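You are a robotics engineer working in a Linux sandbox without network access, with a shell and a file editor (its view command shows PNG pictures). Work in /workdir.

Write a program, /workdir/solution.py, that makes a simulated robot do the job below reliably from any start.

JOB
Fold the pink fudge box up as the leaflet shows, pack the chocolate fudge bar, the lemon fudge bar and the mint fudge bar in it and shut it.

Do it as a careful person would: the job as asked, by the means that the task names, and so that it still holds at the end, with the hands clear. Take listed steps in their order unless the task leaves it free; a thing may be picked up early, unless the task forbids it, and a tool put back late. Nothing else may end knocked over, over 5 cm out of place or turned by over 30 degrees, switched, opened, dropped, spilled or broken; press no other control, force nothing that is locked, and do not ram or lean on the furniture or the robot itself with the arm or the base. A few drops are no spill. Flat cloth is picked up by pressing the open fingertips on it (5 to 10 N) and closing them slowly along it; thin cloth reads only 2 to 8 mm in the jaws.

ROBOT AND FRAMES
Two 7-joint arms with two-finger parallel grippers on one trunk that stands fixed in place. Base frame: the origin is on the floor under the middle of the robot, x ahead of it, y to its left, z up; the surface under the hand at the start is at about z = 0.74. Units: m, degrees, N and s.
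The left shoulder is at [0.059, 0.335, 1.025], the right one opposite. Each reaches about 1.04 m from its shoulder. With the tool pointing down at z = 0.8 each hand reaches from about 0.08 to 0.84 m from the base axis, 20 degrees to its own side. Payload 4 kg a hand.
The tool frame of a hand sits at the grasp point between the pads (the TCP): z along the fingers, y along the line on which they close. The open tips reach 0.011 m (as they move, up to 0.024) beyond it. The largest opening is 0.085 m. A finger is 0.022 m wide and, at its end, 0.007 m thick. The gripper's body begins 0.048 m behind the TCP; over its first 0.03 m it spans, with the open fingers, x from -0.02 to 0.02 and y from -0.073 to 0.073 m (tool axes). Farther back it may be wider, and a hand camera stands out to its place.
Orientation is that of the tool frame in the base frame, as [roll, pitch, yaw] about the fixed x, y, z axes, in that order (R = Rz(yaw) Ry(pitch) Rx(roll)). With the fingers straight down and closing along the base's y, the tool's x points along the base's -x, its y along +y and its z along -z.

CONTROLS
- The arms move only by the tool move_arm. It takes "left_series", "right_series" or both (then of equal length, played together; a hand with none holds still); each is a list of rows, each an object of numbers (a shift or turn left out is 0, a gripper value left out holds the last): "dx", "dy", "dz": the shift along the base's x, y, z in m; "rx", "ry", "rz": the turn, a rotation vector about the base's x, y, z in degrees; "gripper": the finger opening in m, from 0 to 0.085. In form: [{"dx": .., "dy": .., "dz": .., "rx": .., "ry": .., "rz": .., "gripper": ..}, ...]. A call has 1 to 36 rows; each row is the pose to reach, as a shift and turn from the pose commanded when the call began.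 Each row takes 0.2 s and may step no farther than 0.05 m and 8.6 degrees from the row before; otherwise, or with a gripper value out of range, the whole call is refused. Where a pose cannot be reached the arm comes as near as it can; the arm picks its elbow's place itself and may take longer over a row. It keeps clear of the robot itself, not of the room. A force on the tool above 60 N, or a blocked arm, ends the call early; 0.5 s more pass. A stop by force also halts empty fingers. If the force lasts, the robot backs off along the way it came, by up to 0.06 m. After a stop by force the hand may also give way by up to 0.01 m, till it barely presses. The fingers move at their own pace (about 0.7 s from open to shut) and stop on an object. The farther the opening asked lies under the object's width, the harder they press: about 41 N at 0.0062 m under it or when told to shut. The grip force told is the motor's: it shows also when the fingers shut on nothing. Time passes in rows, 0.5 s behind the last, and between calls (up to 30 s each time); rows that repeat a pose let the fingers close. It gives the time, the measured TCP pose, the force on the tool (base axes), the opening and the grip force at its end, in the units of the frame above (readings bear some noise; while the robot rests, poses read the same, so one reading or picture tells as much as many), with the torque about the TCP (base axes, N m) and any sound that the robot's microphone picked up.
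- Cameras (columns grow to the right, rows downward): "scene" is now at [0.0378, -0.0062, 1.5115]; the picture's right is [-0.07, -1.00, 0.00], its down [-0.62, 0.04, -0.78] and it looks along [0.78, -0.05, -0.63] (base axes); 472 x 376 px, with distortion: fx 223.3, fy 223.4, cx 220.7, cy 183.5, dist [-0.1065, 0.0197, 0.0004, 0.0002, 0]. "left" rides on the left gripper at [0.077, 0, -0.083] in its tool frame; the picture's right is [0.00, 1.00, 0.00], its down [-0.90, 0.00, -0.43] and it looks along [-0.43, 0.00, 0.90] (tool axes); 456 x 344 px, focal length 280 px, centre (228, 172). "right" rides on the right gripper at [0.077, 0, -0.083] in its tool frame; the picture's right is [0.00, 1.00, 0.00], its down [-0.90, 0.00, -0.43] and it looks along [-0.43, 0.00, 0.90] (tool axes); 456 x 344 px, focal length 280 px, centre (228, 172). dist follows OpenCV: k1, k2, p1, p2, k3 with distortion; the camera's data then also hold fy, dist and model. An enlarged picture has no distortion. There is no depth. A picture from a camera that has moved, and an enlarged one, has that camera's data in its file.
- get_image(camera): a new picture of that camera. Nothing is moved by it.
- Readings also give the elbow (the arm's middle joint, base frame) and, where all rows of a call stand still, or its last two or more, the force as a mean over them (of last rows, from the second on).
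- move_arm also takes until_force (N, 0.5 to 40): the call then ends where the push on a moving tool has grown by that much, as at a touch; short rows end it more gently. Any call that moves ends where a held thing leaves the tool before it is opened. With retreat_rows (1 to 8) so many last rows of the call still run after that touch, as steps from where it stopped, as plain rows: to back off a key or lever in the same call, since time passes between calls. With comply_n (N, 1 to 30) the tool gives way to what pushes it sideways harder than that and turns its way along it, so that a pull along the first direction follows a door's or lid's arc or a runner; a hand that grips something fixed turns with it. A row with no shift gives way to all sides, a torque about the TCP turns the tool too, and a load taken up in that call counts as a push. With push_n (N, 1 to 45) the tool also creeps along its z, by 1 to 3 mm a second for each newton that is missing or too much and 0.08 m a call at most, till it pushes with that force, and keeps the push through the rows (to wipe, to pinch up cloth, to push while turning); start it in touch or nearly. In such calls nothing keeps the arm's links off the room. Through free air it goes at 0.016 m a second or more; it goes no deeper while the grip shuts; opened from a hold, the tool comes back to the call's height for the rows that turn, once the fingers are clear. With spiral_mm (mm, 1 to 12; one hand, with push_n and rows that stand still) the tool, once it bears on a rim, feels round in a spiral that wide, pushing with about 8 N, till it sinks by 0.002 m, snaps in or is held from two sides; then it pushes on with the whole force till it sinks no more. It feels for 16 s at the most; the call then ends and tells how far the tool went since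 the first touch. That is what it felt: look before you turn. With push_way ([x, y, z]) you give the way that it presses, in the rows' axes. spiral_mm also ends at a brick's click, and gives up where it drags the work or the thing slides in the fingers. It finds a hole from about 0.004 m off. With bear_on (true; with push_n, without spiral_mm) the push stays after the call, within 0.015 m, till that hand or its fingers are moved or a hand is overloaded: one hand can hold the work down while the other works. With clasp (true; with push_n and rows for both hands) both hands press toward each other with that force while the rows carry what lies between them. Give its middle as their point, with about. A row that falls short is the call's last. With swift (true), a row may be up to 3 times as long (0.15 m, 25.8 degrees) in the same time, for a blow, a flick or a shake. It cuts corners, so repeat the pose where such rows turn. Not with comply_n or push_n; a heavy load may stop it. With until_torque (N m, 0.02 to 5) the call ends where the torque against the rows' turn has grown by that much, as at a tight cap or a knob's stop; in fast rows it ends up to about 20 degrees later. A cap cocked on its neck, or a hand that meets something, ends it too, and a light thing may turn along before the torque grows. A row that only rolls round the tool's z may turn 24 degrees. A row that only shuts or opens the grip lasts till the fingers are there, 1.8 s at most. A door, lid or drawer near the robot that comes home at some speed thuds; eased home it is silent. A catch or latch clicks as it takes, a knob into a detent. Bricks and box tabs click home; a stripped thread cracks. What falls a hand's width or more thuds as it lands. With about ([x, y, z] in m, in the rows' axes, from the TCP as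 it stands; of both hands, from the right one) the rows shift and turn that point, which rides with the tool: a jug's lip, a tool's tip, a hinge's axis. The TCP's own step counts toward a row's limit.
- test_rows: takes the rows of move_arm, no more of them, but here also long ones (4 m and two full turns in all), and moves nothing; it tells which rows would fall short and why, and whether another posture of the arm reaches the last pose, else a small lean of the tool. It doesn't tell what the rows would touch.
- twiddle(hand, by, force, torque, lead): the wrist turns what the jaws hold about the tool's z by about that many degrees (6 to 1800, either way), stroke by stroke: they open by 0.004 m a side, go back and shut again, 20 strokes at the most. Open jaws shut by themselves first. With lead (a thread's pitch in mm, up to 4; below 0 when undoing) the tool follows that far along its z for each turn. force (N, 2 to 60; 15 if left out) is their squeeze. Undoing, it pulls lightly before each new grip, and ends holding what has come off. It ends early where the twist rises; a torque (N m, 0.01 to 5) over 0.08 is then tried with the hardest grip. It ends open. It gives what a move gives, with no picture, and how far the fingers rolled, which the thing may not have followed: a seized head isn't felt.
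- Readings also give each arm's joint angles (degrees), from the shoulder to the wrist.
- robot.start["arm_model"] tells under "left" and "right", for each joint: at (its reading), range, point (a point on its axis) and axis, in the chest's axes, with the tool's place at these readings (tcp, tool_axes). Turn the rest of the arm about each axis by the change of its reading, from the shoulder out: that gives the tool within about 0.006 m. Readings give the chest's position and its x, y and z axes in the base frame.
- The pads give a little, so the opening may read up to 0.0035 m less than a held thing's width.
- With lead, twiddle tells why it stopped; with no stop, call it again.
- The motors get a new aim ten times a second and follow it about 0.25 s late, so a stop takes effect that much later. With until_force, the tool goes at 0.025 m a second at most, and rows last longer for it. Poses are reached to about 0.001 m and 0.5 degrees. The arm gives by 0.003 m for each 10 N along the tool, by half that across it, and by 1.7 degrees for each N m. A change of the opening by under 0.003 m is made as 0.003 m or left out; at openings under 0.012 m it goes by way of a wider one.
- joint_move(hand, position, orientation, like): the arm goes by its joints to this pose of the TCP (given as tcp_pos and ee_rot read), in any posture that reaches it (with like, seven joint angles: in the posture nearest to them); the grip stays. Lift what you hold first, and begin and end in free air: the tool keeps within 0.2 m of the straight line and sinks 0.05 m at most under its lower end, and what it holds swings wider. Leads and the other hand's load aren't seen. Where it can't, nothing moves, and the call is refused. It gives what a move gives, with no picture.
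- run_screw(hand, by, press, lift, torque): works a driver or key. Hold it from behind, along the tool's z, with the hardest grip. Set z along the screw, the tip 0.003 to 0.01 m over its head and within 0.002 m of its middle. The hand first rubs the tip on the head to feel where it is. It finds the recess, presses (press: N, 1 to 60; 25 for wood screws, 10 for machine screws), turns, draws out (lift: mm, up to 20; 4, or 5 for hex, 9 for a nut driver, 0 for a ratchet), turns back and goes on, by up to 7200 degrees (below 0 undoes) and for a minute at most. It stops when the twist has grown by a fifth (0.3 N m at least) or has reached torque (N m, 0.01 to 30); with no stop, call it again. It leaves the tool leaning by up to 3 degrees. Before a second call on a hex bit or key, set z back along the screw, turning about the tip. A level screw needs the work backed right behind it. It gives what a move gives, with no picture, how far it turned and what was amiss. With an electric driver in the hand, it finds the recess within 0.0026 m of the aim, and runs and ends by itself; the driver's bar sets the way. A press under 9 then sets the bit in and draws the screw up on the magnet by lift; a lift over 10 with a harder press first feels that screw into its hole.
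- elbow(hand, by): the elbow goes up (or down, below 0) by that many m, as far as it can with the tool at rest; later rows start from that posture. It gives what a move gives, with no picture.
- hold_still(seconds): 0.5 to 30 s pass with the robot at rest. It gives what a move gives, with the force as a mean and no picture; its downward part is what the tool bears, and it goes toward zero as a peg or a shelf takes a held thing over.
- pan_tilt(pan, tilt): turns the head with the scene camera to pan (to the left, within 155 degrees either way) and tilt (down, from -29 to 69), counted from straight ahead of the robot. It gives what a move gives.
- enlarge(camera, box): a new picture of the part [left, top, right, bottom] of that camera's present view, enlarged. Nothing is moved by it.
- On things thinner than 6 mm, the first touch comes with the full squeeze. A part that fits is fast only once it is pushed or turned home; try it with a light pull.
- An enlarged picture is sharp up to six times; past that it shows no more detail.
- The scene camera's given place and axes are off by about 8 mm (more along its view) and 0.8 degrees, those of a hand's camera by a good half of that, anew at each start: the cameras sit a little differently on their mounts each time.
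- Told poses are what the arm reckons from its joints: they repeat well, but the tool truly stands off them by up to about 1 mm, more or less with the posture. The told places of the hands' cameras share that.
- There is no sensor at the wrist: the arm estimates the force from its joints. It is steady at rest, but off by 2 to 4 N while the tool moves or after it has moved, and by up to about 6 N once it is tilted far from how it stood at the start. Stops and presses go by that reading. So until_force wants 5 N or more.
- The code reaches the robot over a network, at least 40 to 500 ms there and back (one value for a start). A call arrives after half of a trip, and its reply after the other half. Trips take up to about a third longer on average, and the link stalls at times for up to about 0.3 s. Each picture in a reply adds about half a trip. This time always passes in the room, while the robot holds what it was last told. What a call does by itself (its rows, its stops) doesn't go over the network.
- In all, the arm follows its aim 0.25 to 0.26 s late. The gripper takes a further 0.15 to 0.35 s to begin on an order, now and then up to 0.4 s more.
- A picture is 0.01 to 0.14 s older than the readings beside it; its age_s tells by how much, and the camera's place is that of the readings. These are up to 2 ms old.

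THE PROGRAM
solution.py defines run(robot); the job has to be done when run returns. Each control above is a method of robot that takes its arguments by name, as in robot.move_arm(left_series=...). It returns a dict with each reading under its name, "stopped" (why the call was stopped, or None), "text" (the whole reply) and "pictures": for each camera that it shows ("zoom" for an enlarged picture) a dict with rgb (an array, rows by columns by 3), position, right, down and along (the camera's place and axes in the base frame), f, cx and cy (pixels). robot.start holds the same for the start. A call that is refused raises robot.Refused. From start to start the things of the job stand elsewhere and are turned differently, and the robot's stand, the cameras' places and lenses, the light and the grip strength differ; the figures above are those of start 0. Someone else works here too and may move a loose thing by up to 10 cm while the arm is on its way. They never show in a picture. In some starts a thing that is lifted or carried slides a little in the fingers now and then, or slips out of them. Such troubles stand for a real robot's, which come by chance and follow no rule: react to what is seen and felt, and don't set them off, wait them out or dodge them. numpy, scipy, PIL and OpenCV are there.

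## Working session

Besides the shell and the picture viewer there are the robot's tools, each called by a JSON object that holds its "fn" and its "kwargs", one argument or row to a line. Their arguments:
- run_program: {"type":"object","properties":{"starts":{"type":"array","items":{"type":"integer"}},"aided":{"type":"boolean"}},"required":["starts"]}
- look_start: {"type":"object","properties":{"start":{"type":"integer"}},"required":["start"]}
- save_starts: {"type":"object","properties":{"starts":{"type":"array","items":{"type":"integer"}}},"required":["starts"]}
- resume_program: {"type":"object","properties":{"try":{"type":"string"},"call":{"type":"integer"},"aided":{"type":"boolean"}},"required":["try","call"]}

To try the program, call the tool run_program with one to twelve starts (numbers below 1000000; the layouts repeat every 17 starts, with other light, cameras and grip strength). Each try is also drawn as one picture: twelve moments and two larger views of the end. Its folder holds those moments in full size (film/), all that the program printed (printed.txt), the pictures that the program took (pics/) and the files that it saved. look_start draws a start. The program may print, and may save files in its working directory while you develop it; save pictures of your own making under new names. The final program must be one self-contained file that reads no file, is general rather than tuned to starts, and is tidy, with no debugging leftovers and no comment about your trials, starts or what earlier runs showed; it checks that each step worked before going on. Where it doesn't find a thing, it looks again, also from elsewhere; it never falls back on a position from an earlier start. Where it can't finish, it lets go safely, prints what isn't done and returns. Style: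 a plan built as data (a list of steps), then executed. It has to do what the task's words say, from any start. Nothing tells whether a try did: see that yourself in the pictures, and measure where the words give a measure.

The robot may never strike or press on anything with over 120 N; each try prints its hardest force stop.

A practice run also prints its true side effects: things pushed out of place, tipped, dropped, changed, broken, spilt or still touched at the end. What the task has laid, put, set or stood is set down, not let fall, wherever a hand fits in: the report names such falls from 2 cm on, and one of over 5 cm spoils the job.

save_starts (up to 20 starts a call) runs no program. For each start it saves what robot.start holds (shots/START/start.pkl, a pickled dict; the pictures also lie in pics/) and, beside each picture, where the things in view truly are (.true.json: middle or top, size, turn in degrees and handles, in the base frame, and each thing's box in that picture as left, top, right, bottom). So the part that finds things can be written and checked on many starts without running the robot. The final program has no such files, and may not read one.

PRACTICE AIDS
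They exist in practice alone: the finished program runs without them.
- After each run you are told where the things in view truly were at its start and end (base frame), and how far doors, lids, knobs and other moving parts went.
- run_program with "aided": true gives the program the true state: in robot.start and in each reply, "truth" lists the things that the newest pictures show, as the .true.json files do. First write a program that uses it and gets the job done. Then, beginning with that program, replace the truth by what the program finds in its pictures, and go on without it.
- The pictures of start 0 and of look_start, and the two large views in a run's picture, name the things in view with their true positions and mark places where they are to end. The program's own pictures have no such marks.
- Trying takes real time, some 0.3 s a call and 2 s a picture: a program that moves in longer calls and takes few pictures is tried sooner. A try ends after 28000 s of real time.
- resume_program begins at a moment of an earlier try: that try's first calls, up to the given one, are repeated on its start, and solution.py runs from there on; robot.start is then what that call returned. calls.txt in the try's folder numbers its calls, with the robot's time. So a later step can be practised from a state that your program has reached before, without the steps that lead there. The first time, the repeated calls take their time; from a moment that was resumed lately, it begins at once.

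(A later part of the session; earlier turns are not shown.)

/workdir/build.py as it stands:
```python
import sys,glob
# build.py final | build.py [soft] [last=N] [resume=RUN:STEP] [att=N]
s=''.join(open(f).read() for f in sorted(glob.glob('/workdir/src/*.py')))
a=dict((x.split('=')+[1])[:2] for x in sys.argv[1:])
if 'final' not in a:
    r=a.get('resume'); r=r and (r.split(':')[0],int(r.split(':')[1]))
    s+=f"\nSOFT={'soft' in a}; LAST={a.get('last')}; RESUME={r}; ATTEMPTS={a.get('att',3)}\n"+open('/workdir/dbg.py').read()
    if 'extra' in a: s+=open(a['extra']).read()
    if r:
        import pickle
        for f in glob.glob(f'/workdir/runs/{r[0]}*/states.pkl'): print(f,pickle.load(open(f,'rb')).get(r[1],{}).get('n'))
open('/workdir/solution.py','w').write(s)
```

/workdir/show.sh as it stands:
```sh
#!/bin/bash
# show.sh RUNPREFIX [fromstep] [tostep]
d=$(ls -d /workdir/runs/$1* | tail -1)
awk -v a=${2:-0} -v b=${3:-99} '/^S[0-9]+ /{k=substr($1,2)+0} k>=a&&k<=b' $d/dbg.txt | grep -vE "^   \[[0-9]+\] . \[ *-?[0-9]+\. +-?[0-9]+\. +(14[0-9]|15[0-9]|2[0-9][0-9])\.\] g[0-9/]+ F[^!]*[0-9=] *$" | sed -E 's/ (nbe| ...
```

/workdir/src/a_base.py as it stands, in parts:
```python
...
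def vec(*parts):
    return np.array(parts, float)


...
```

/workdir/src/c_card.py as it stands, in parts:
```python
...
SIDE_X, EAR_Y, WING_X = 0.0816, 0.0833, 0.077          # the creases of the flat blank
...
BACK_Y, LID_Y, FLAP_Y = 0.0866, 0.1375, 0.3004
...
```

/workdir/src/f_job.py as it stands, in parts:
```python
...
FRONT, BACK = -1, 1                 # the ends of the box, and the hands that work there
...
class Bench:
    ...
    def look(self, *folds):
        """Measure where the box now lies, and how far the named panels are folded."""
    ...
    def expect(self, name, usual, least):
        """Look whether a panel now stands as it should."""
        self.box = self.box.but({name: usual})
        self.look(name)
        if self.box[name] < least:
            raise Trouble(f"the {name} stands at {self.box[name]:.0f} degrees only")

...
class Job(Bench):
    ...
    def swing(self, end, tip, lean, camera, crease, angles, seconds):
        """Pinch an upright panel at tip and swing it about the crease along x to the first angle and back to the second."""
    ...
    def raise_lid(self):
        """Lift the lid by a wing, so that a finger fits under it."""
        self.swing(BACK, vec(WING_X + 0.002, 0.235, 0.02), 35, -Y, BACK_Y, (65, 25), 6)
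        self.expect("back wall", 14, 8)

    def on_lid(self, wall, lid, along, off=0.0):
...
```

```bash
cd /workdir && W=230 ./show.sh 058 | sed -E 's/ (nbe|fbe|nfe|ffe|ns|fs|iw|wt|fw)=(8[4-9]|9[0-4])\b//g; s/ (nw|fwg)=9[2-5]//g; s/ flap=5[3-7]//'
```

```text
S15 [242] t=536 pack the chocolate fudge bar
 [243] l [9 205 16] g0/28 F[-0 -1 1] err [0.4 -4.1] -0.1 bw=26 
 [244] l [8 206 66] g0/28 F[-1 -1 1] err [0.4 -11 ] -0.1 bw=27 
 L[247] sup 403 0.81 err [0.4 -0 ] -0.0 bw=27
 B[248] chocolate (array([790.7, 218.5]), 0.95) err [-1 1] 3
 B[249] chocolate (array([792.4, 218.7]), 0.97) err [0 1] 2
 G ('left', -75.886445274793, 3, 5)
 [251] l [-231 -97 103] g58/0 F[-2 -1 0] err [0.4 -0 ] -0.0 bw=27 
 B[252] chocolate (array([790.4, 218.8]), 0.97) err [-2 1] 2
 [253] l [-231 -97 104] g58/0 F[-2 -1 1] err [0.4 -0 ] -0.0 bw=27 
 [254] l [-235 -93 55] g58/0 F[-1 -1 1] err [0.4 -0 ] -0.0 bw=27 
 [255] l [-238 -90 14] g58/0 F[-1 1 2] err [0.4 -0 ] -0.0 bw=27 
 [256] l [-238 -90 11] g34/23 F[-2 -1 4] err [0.4 -0 ] -0.0 bw=27 
 [257] l [-232 -90 81] g34/24 F[-2 -0 -2] err [0.4 -0 ] -0.0 bw=27 
 [258] l [-0 -27 84] g34/24 F[-1 -0 -1] err [0.4 -0 ] -0.0 bw=27 ch[-1 -27 86]/0/3 
 L[259] sup 360 0.79 err [0.6 -0.1] 0.0 bw=27 ch[-1 -27 86]/0/3
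 [260] l [0 -26 83] g34/23 F[-0 -2 -2] err [0.6 -0.1] 0.0 bw=27 ch[-1 -26 85]/0/3 
 [261] l [-0 -27 15] g34/23 F[-1 -1 1] err [0.6 -0.1] 0.0 bw=27 ch[-2 -27 17]/0/3 stopped in row 2 (left hand): the force on the tool changed by as much as was asked
 [262] l [-0 -34 16] g34/24 F[1 -1 -1] err [0.6 -0.1] 0.0 bw=27 ch[-2 -34 18]/0/3 
 [263] l [3 -31 46] g40/0 F[0 -1 0] err [0.6 -0.1] 0.0 bw=27 ch[-1 -34 16]/0/0 
 L[266] sup 403 0.81 err [0.5 -0.1] -0.0 bw=27 ch[-1 -34 16]/0/0
 B[267] chocolate (array([567.8, 164.3]), 0.91) err [13 1] 6
 B[268] chocolate (array([571.6, 166.3]), 1.0) err [17 3] 0
S16 [268] t=575 pack the lemon fudge bar
 L[269] sup 403 0.82 err [0.4 -0 ] -0.0 bw=27 ch[-1 -34 16]/0/0
 B[270] lemon (array([805.6, 66.7]), 1.0) err [-0 1] 0
 B[271] lemon (array([805.6, 66.2]), 1.0) err [-0 0] 0
 G ('left', 91.01358695278049, -15, 0)
 [273] l [-228 63 101] g58/0 F[-1 -1 1] err [0.4 -0 ] -0.0 bw=27 ch[-1 -34 16]/0/0 
 B[274] lemon (array([806.2, 66 ]), 1.0) err [0 -0] -1
 [275] l [-228 62 101] g58/0 F[-1 -1 1] err [0.4 -0 ] -0.0 bw=27 ch[-1 -34 16]/0/0 
 [276] l [-240 63 53] g58/0 F[-2 -1 1] err [0.4 -0 ] -0.0 bw=27 ch[-1 -34 16]/0/0 
 [277] l [-252 62 14] g58/0 F[0 -2 1] err [0.4 -0 ] -0.0 bw=27 ch[-1 -34 16]/0/0 
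 [278] l [-252 63 11] g34/23 F[-2 -2 4] err [0.4 -0 ] -0.0 bw=27 ch[-1 -34 16]/0/0 
 [279] l [-191 62 21] g33/20 F[-2 -1 -1] err [0.4 -0 ] -0.0 bw=27 ch[-1 -34 16]/0/0 
 [280] l [-191 62 13] g33/20 F[-2 -1 1] err [0.4 -0 ] -0.0 bw=27 ch[-1 -34 16]/0/0 stopped in row 1 (left hand): the force on the tool changed by as much as was asked
 [281] l [-191 62 16] g51/0 F[-2 -2 1] err [0.4 -0 ] -0.0 bw=27 ch[-1 -34 16]/0/0 
 [282] l [-182 63 45] g57/0 F[-2 -1 0] err [0.4 -0 ] -0.0 bw=27 ch[-1 -34 16]/0/0 
 B[285] lemon (array([745.3, 66.5]), 1.0) err [0 0] 0
 B[286] lemon (array([744.4, 66 ]), 1.0) err [-1 -0] -1
 G ('left', -89.78676465334934, 3, 5)
 [288] l [-184 54 103] g57/0 F[-2 -1 2] err [0.4 -0 ] -0.0 bw=27 ch[-1 -34 16]/0/0 
 B[289] lemon (array([744.7, 66.2]), 1.0) err [-0 0] -4
 [290] l [-184 55 103] g57/0 F[-2 -1 2] err [0.4 -0 ] -0.0 bw=27 ch[-1 -34 16]/0/0 
 [291] l [-187 60 53] g57/0 F[-2 -1 1] err [0.4 -0 ] -0.0 bw=27 ch[-1 -34 16]/0/0 
 [292] l [-189 63 13] g57/0 F[-1 -1 1] err [0.4 -0 ] -0.0 bw=27 ch[-1 -34 16]/0/0 
 [293] l [-190 63 10] g32/15 F[-1 0 2] err [0.4 -0 ] -0.0 bw=27 ch[-1 -34 16]/0/0 
 [294] l [-189 63 80] g32/15 F[-2 -0 -1] err [0.4 -0 ] -0.0 bw=27 ch[-1 -34 16]/0/0 
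 [295] l [-0 22 83] g32/15 F[-2 -2 -0] err [0.4 -0 ] -0.0 bw=27 ch[-1 -34 16]/0/0 le[-2 22 86]/0/2 
 L[296] sup 360 0.80 err [0.8 -0.1] 0.1 bw=27 ch[-1 -34 16]/0/0 le[-2 22 86]/0/2
 [297] l [-0 22 82] g32/15 F[-2 -2 1] err [0.8 -0.1] 0.1 bw=27 ch[-1 -34 16]/0/0 le[-3 22 86]/0/2 
 [298] l [-0 22 13] g32/15 F[0 -2 5] err [0.8 -0.1] 0.1 bw=27 ch[-1 -34 16]/0/0 le[-3 22 16]/0/1 
 [299] l [-0 -2 15] g32/14 F[-1 -1 1] err [0.8 -0.1] 0.1 bw=27 ch[-2 -49 16]/-2/0 le[-3 -3 18]/0/1 
 [300] l [2 -2 45] g38/0 F[-1 -0 -1] err [0.8 -0.1] 0.1 bw=27 ch[-2 -54 16]/-2/0 le[-2 -3 16]/0/0 
 L[303] sup 403 0.83 err [0.6 -0 ] 0.0 bw=27 ch[-2 -54 16]/-2/0 le[-2 -3 16]/0/0
 B[304] lemon (array([571.3, 133.2]), 1.0) err [15 1] 0
 B[305] lemon (array([567.7, 131.7]), 1.0) err [12 -0] 1
S17 [305] t=634 pack the mint fudge bar
 L[306] sup 403 0.83 err [0.4 -0 ] -0.0 bw=27 ch[-2 -54 16]/-2/0 le[-2 -3 16]/0/0
 B[307] mint (array([817 , -291.9]), 1.0) err [1 2] -2
 B[308] mint (array([816.8, -290.4]), 1.0) err [1 4] -2
 G ('right', 12.945306237805823, 0, 10)
 [310] r [-247 423 102] g58/0 F[1 1 -1] err [0.4 -0 ] -0.0 bw=27 ch[-2 -54 16]/-2/0 le[-2 -3 16]/0/0 
 B[311] mint (array([816.7, -291.6]), 1.0) err [1 2] -1
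 [312] r [-247 423 102] g58/0 F[1 1 -1] err [0.4 -0 ] -0.0 bw=27 ch[-2 -54 16]/-2/0 le[-2 -3 16]/0/0 
 [313] r [-255 421 52] g58/0 F[-0 -1 -0] err [0.4 -0 ] -0.0 bw=27 ch[-2 -54 16]/-2/0 le[-2 -3 16]/0/0 
 [314] r [-262 420 13] g58/0 F[0 1 -1] err [0.4 -0 ] -0.0 bw=27 ch[-2 -54 16]/-2/0 le[-2 -3 16]/0/0 
 [315] r [-263 420 10] g32/15 F[0 0 -1] err [0.4 -0 ] -0.0 bw=27 ch[-2 -54 16]/-2/0 le[-2 -3 16]/0/0 
 [316] r [-245 420 165] g32/15 F[1 -1 -2] err [0.4 -0 ] -0.0 bw=27 ch[-2 -54 16]/-2/0 le[-2 -3 16]/0/0 
 [317] r [-1 51 168] g32/15 F[0 -1 -3] err [0.4 -0 ] -0.0 bw=27 ch[-2 -54 16]/-2/0 le[-2 -3 16]/0/0 mi[1 50 171]/0/5 
 L[318] sup 403 0.79 err [0.6 -0.1] 0.0 bw=27 ch[-2 -54 16]/-2/0 le[-2 -3 16]/0/0 mi[1 50 171]/0/5
 [319] r [-0 50 83] g32/14 F[-0 -1 -3] err [0.6 -0.1] 0.0 bw=27 ch[-2 -54 16]/-2/0 le[-2 -3 16]/0/0 mi[1 50 86]/0/5 
 [320] r [-1 49 14] g32/15 F[-1 -0 1] err [0.6 -0.1] 0.0 bw=27 ch[-2 -54 16]/-2/0 le[-2 -3 16]/0/0 mi[1 49 17]/0/5 stopped in row 2 (right hand): the force on the tool changed by as much as w
 [321] r [0 47 15] g32/15 F[0 -1 -2] err [0.6 -0.1] 0.0 bw=27 ch[-2 -54 16]/-2/0 le[-2 -3 16]/0/0 mi[2 47 18]/0/5 
 [322] r [5 44 45] g38/0 F[-1 0 -2] err [0.6 -0.1] 0.0 bw=27 ch[-2 -54 16]/-2/0 le[-3 -5 16]/-1/0 mi[2 47 16]/0/0 
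 L[325] sup 403 0.83 err [0.5 0.1] 0.0 bw=27 ch[-2 -54 16]/-2/0 le[-3 -5 16]/-1/0 mi[2 47 16]/0/0
 B[326] mint (array([566.5, 83.8]), 0.99) err [15 2] 1
 B[327] mint (array([561.7, 83.6]), 1.0) err [10 2] 1
S18 [327] t=670 raise the lid
 [329] r [78 236 91] g38/0 F[2 -1 -1] err [0.5 0.1] 0.0 bw=26 ch[-2 -54 16]/-2/0 le[-3 -5 16]/-1/0 mi[2 47 16]/0/0 
 L[330] sup 325 0.80 err [0.4 0.6] 0.6 bw=26 ch[-2 -54 16]/-2/0 le[-3 -5 16]/-1/0 mi[2 47 16]/0/0
 [331] r [78 237 61] g38/0 F[1 -0 -2] err [0.4 0.6] 0.6 lid=-3 bw=20 ch[-2 -54 16]/-2/0 le[-3 -5 16]/-1/0 mi[2 47 16]/0/0 
 [332] r [79 237 21] g38/0 F[1 -0 -3] err [0.4 0.6] 0.6 lid=-3 bw=6 ch[-2 -54 16]/-2/0 le[-3 -5 16]/-1/0 mi[2 47 16]/0/0 
 [333] r [79 236 19] g3/35 F[1 -0 -3] err [1.4 0.6] -0.4 nw=90 lid=-3 bw=6 ch[-2 -53 16]/-1/0 le[-3 -5 16]/-1/0 mi[1 47 16]/1/0 
 [336] r [78 215 174] g40/0 F[1 1 -3] err [1.4 1.6] -0.4 nw=90 lid=-2 bw=14 ch[-1 -54 16]/-1/0 le[-2 -5 16]/-1/0 mi[2 47 16]/1/0 
 L[338] sup 399 0.82 back wall 12/14 err [0.5 0.3] -0.7 nw=90 lid=-2 bw=14 ch[-1 -54 16]/-1/0 le[-2 -5 16]/-1/0 mi[2 47 16]/1/0
S19 [338] t=699 shut the lid
 [340] l [-1 -118 81] g70/0 F[-0 -1 1] err [0.5 0.3] -0.7 nw=90 lid=-2 bw=14 ch[-1 -54 16]/-1/0 le[-2 -5 16]/-1/0 mi[2 47 16]/1/0 
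 [342] r [-0 338 99] g0/33 F[-1 1 -2] err [0.5 0.3] -0.7 nw=90 lid=-2 bw=14 ch[-1 -54 16]/-1/0 le[-2 -5 16]/-1/0 mi[2 47 16]/1/0 
 L[343] sup 399 0.81 err [0.5 0.3] -0.7 nw=90 lid=-2 bw=14 ch[-1 -54 16]/-1/0 le[-2 -5 16]/-1/0 mi[2 47 16]/1/0
 [344] l [-1 -98 19] g70/0 F[-2 -2 2] err [0.5 0.3] -0.7 nw=90 lid=-2 bw=14 ch[-1 -54 16]/-1/0 le[-2 -5 16]/-1/0 mi[2 47 16]/1/0 
 [345] r [-0 337 19] g0/33 F[2 -0 -3] err [0.5 0.3] -0.7 nw=90 lid=-2 bw=14 ch[-1 -54 16]/-1/0 le[-2 -5 16]/-1/0 mi[2 47 16]/1/0 
 [346] r [-0 287 19] g0/33 F[1 2 -4] err [0.5 -0.7] -0.7 nw=90 bw=14 ch[-1 -53 16]/-1/0 le[-2 -4 16]/-1/0 mi[2 48 16]/1/0 
 [347] r [0 -11 127] g0/31 F[1 2 -1] err [0.5 0.3] -0.7 nw=90 lid=53 bw=14 ch[-1 -54 16]/-1/0 le[-2 -5 16]/-1/0 mi[2 47 16]/1/0 
 [348] r [-1 -26 120] g0/30 F[1 3 -1] err [0.5 0.3] -0.7 nw=90 lid=59 bw=14 ch[-1 -54 16]/-1/0 le[-2 -5 16]/-1/0 mi[1 47 16]/1/0 
 [349] l [0 -102 161] g20/0 F[-1 -1 0] err [0.5 0.3] -0.7 nw=90 lid=59 bw=14 ch[-1 -54 16]/-1/0 le[-2 -5 16]/-1/0 mi[1 47 16]/1/0 
 [350] l [-0 -86 117] g20/0 F[-1 -2 3] err [0.5 0.3] -0.7 nw=90 lid=61 bw=14 ch[-1 -54 16]/-1/0 le[-2 -5 16]/-1/0 mi[1 47 16]/1/0 
 [352] r [0 139 120] g71/0 F[1 -2 -1] err [0.5 0.3] -0.7 nw=90 flap=58 lid=61 bw=90 ch[-1 -54 16]/-1/0 le[-2 -5 16]/-1/0 mi[1 47 16]/1/0 
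 [353] r [0 99 25] g71/0 F[-0 1 -1] err [0.5 0.3] -0.7 nw=90 flap=58 lid=61 bw=90 ch[-1 -54 16]/-1/0 le[-2 -5 16]/-1/0 mi[1 47 16]/1/0 
 [354] l [-1 -79 61] g20/0 F[-2 -4 2] err [0.5 0.3] -0.7 nw=90 flap=109 lid=82 bw=86 ch[-1 -54 16]/-1/0 le[-2 -5 16]/0/0 mi[1 47 16]/1/0 
 [355] l [0 -94 59] g20/0 F[-2 -1 1] err [0.5 -1.7] 0.3 nw=90 flap=92 lid=82 bw=87 ch[-2 -53 16]/-2/0 le[-2 -5 16]/-1/0 mi[2 47 16]/0/0 
 [356] l [-1 -55 96] g20/0 F[-2 -1 1] err [0.5 -1.7] 0.3 nw=90 flap=92 lid=82 bw=87 ch[-2 -53 16]/-2/0 le[-2 -5 16]/-1/0 mi[2 47 16]/0/0 
 [357] l [1 -55 55] g20/0 F[-2 -1 2] err [0.5 -1.7] 0.3 nw=90 flap=87 lid=93 bw=88 ch[-2 -53 16]/-2/0 le[-2 -5 16]/-1/0 mi[2 47 16]/0/0 
 [358] l [0 -55 55] g20/0 F[-2 -2 2] err [0.5 -1.7] 0.3 nw=90 flap=87 lid=93 bw=88 ch[-2 -53 16]/-2/0 le[-2 -5 16]/-1/0 mi[2 47 16]/0/0 
 [359] l [-0 -55 96] g20/0 F[-2 0 1] err [0.5 -1.7] 0.3 nw=90 flap=87 lid=93 bw=88 ch[-2 -53 16]/-2/0 le[-2 -5 16]/-1/0 mi[2 47 16]/0/0 
 [360] r [0 127 30] g70/0 F[-1 -1 -2] err [0.5 -1.7] 0.3 nw=90 flap=87 lid=93 bw=88 ch[-2 -53 16]/-2/0 le[-2 -5 16]/-1/0 mi[2 47 16]/0/0 
 L[366] sup 337 0.79 lid 92/93 err [0.6 -0.6] 0.2 nw=90 flap=87 lid=93 bw=88 ch[-2 -53 16]/-2/0 le[-2 -5 16]/-1/0 mi[2 47 16]/0/0
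!! finished
!! t=774 err [0.6 -0.6] 0.2 nw=90 flap=87 lid=93 bw=88 ch[-2 -53 16]/-2/0 le[-2 -5 16]/-1/0 mi[2 47 16]/0/0
```

View /workdir/runs/058_start0/film.png

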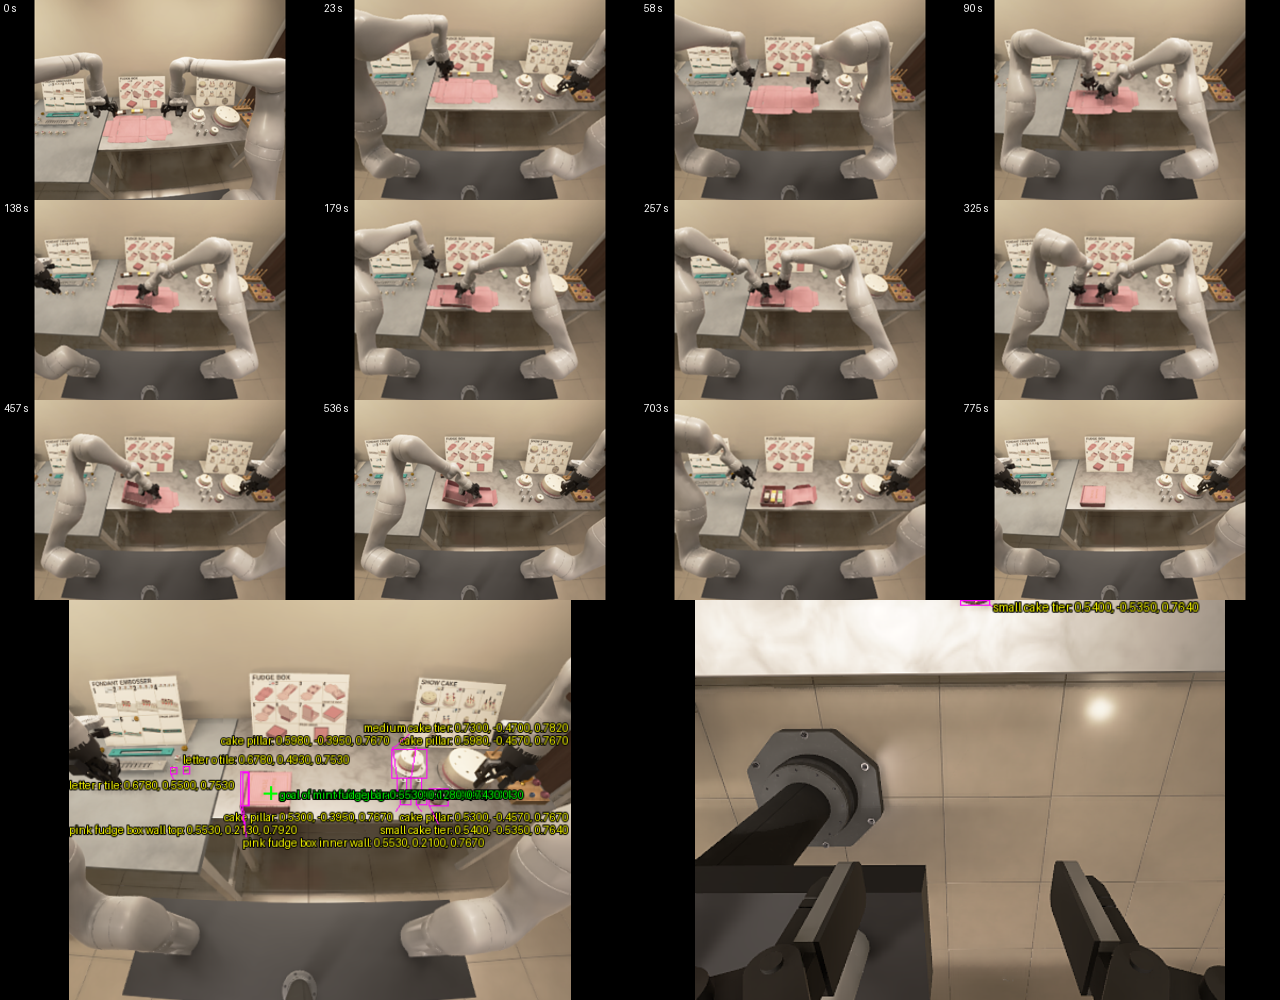

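```bash
cd /workdir
python3 - <<'EOF'
s=open('src/f_job.py').read()
s=s.replace('''        """Lift the lid by a wing, so that a finger fits under it."""
        self.swing(BACK, vec(WING_X + 0.002, 0.235, 0.02), 35, -Y, BACK_Y, (65, 25), 6)
        self.expect("back wall", 14, 8)
''','''        """If the lid lies too flat for a finger to fit under it, lift it by a wing."""
        self.look("back wall")
        if self.box["back wall"] < 11:
            self.swing(BACK, vec(WING_X + 0.002, 0.235, 0.02), 35, -Y, BACK_Y, (65, 25), 6)
            self.expect("back wall", 14, 8)
''')
open('src/f_job.py','w').write(s)
EOF
python3 build.py att=2
```

```text
(no output)
```

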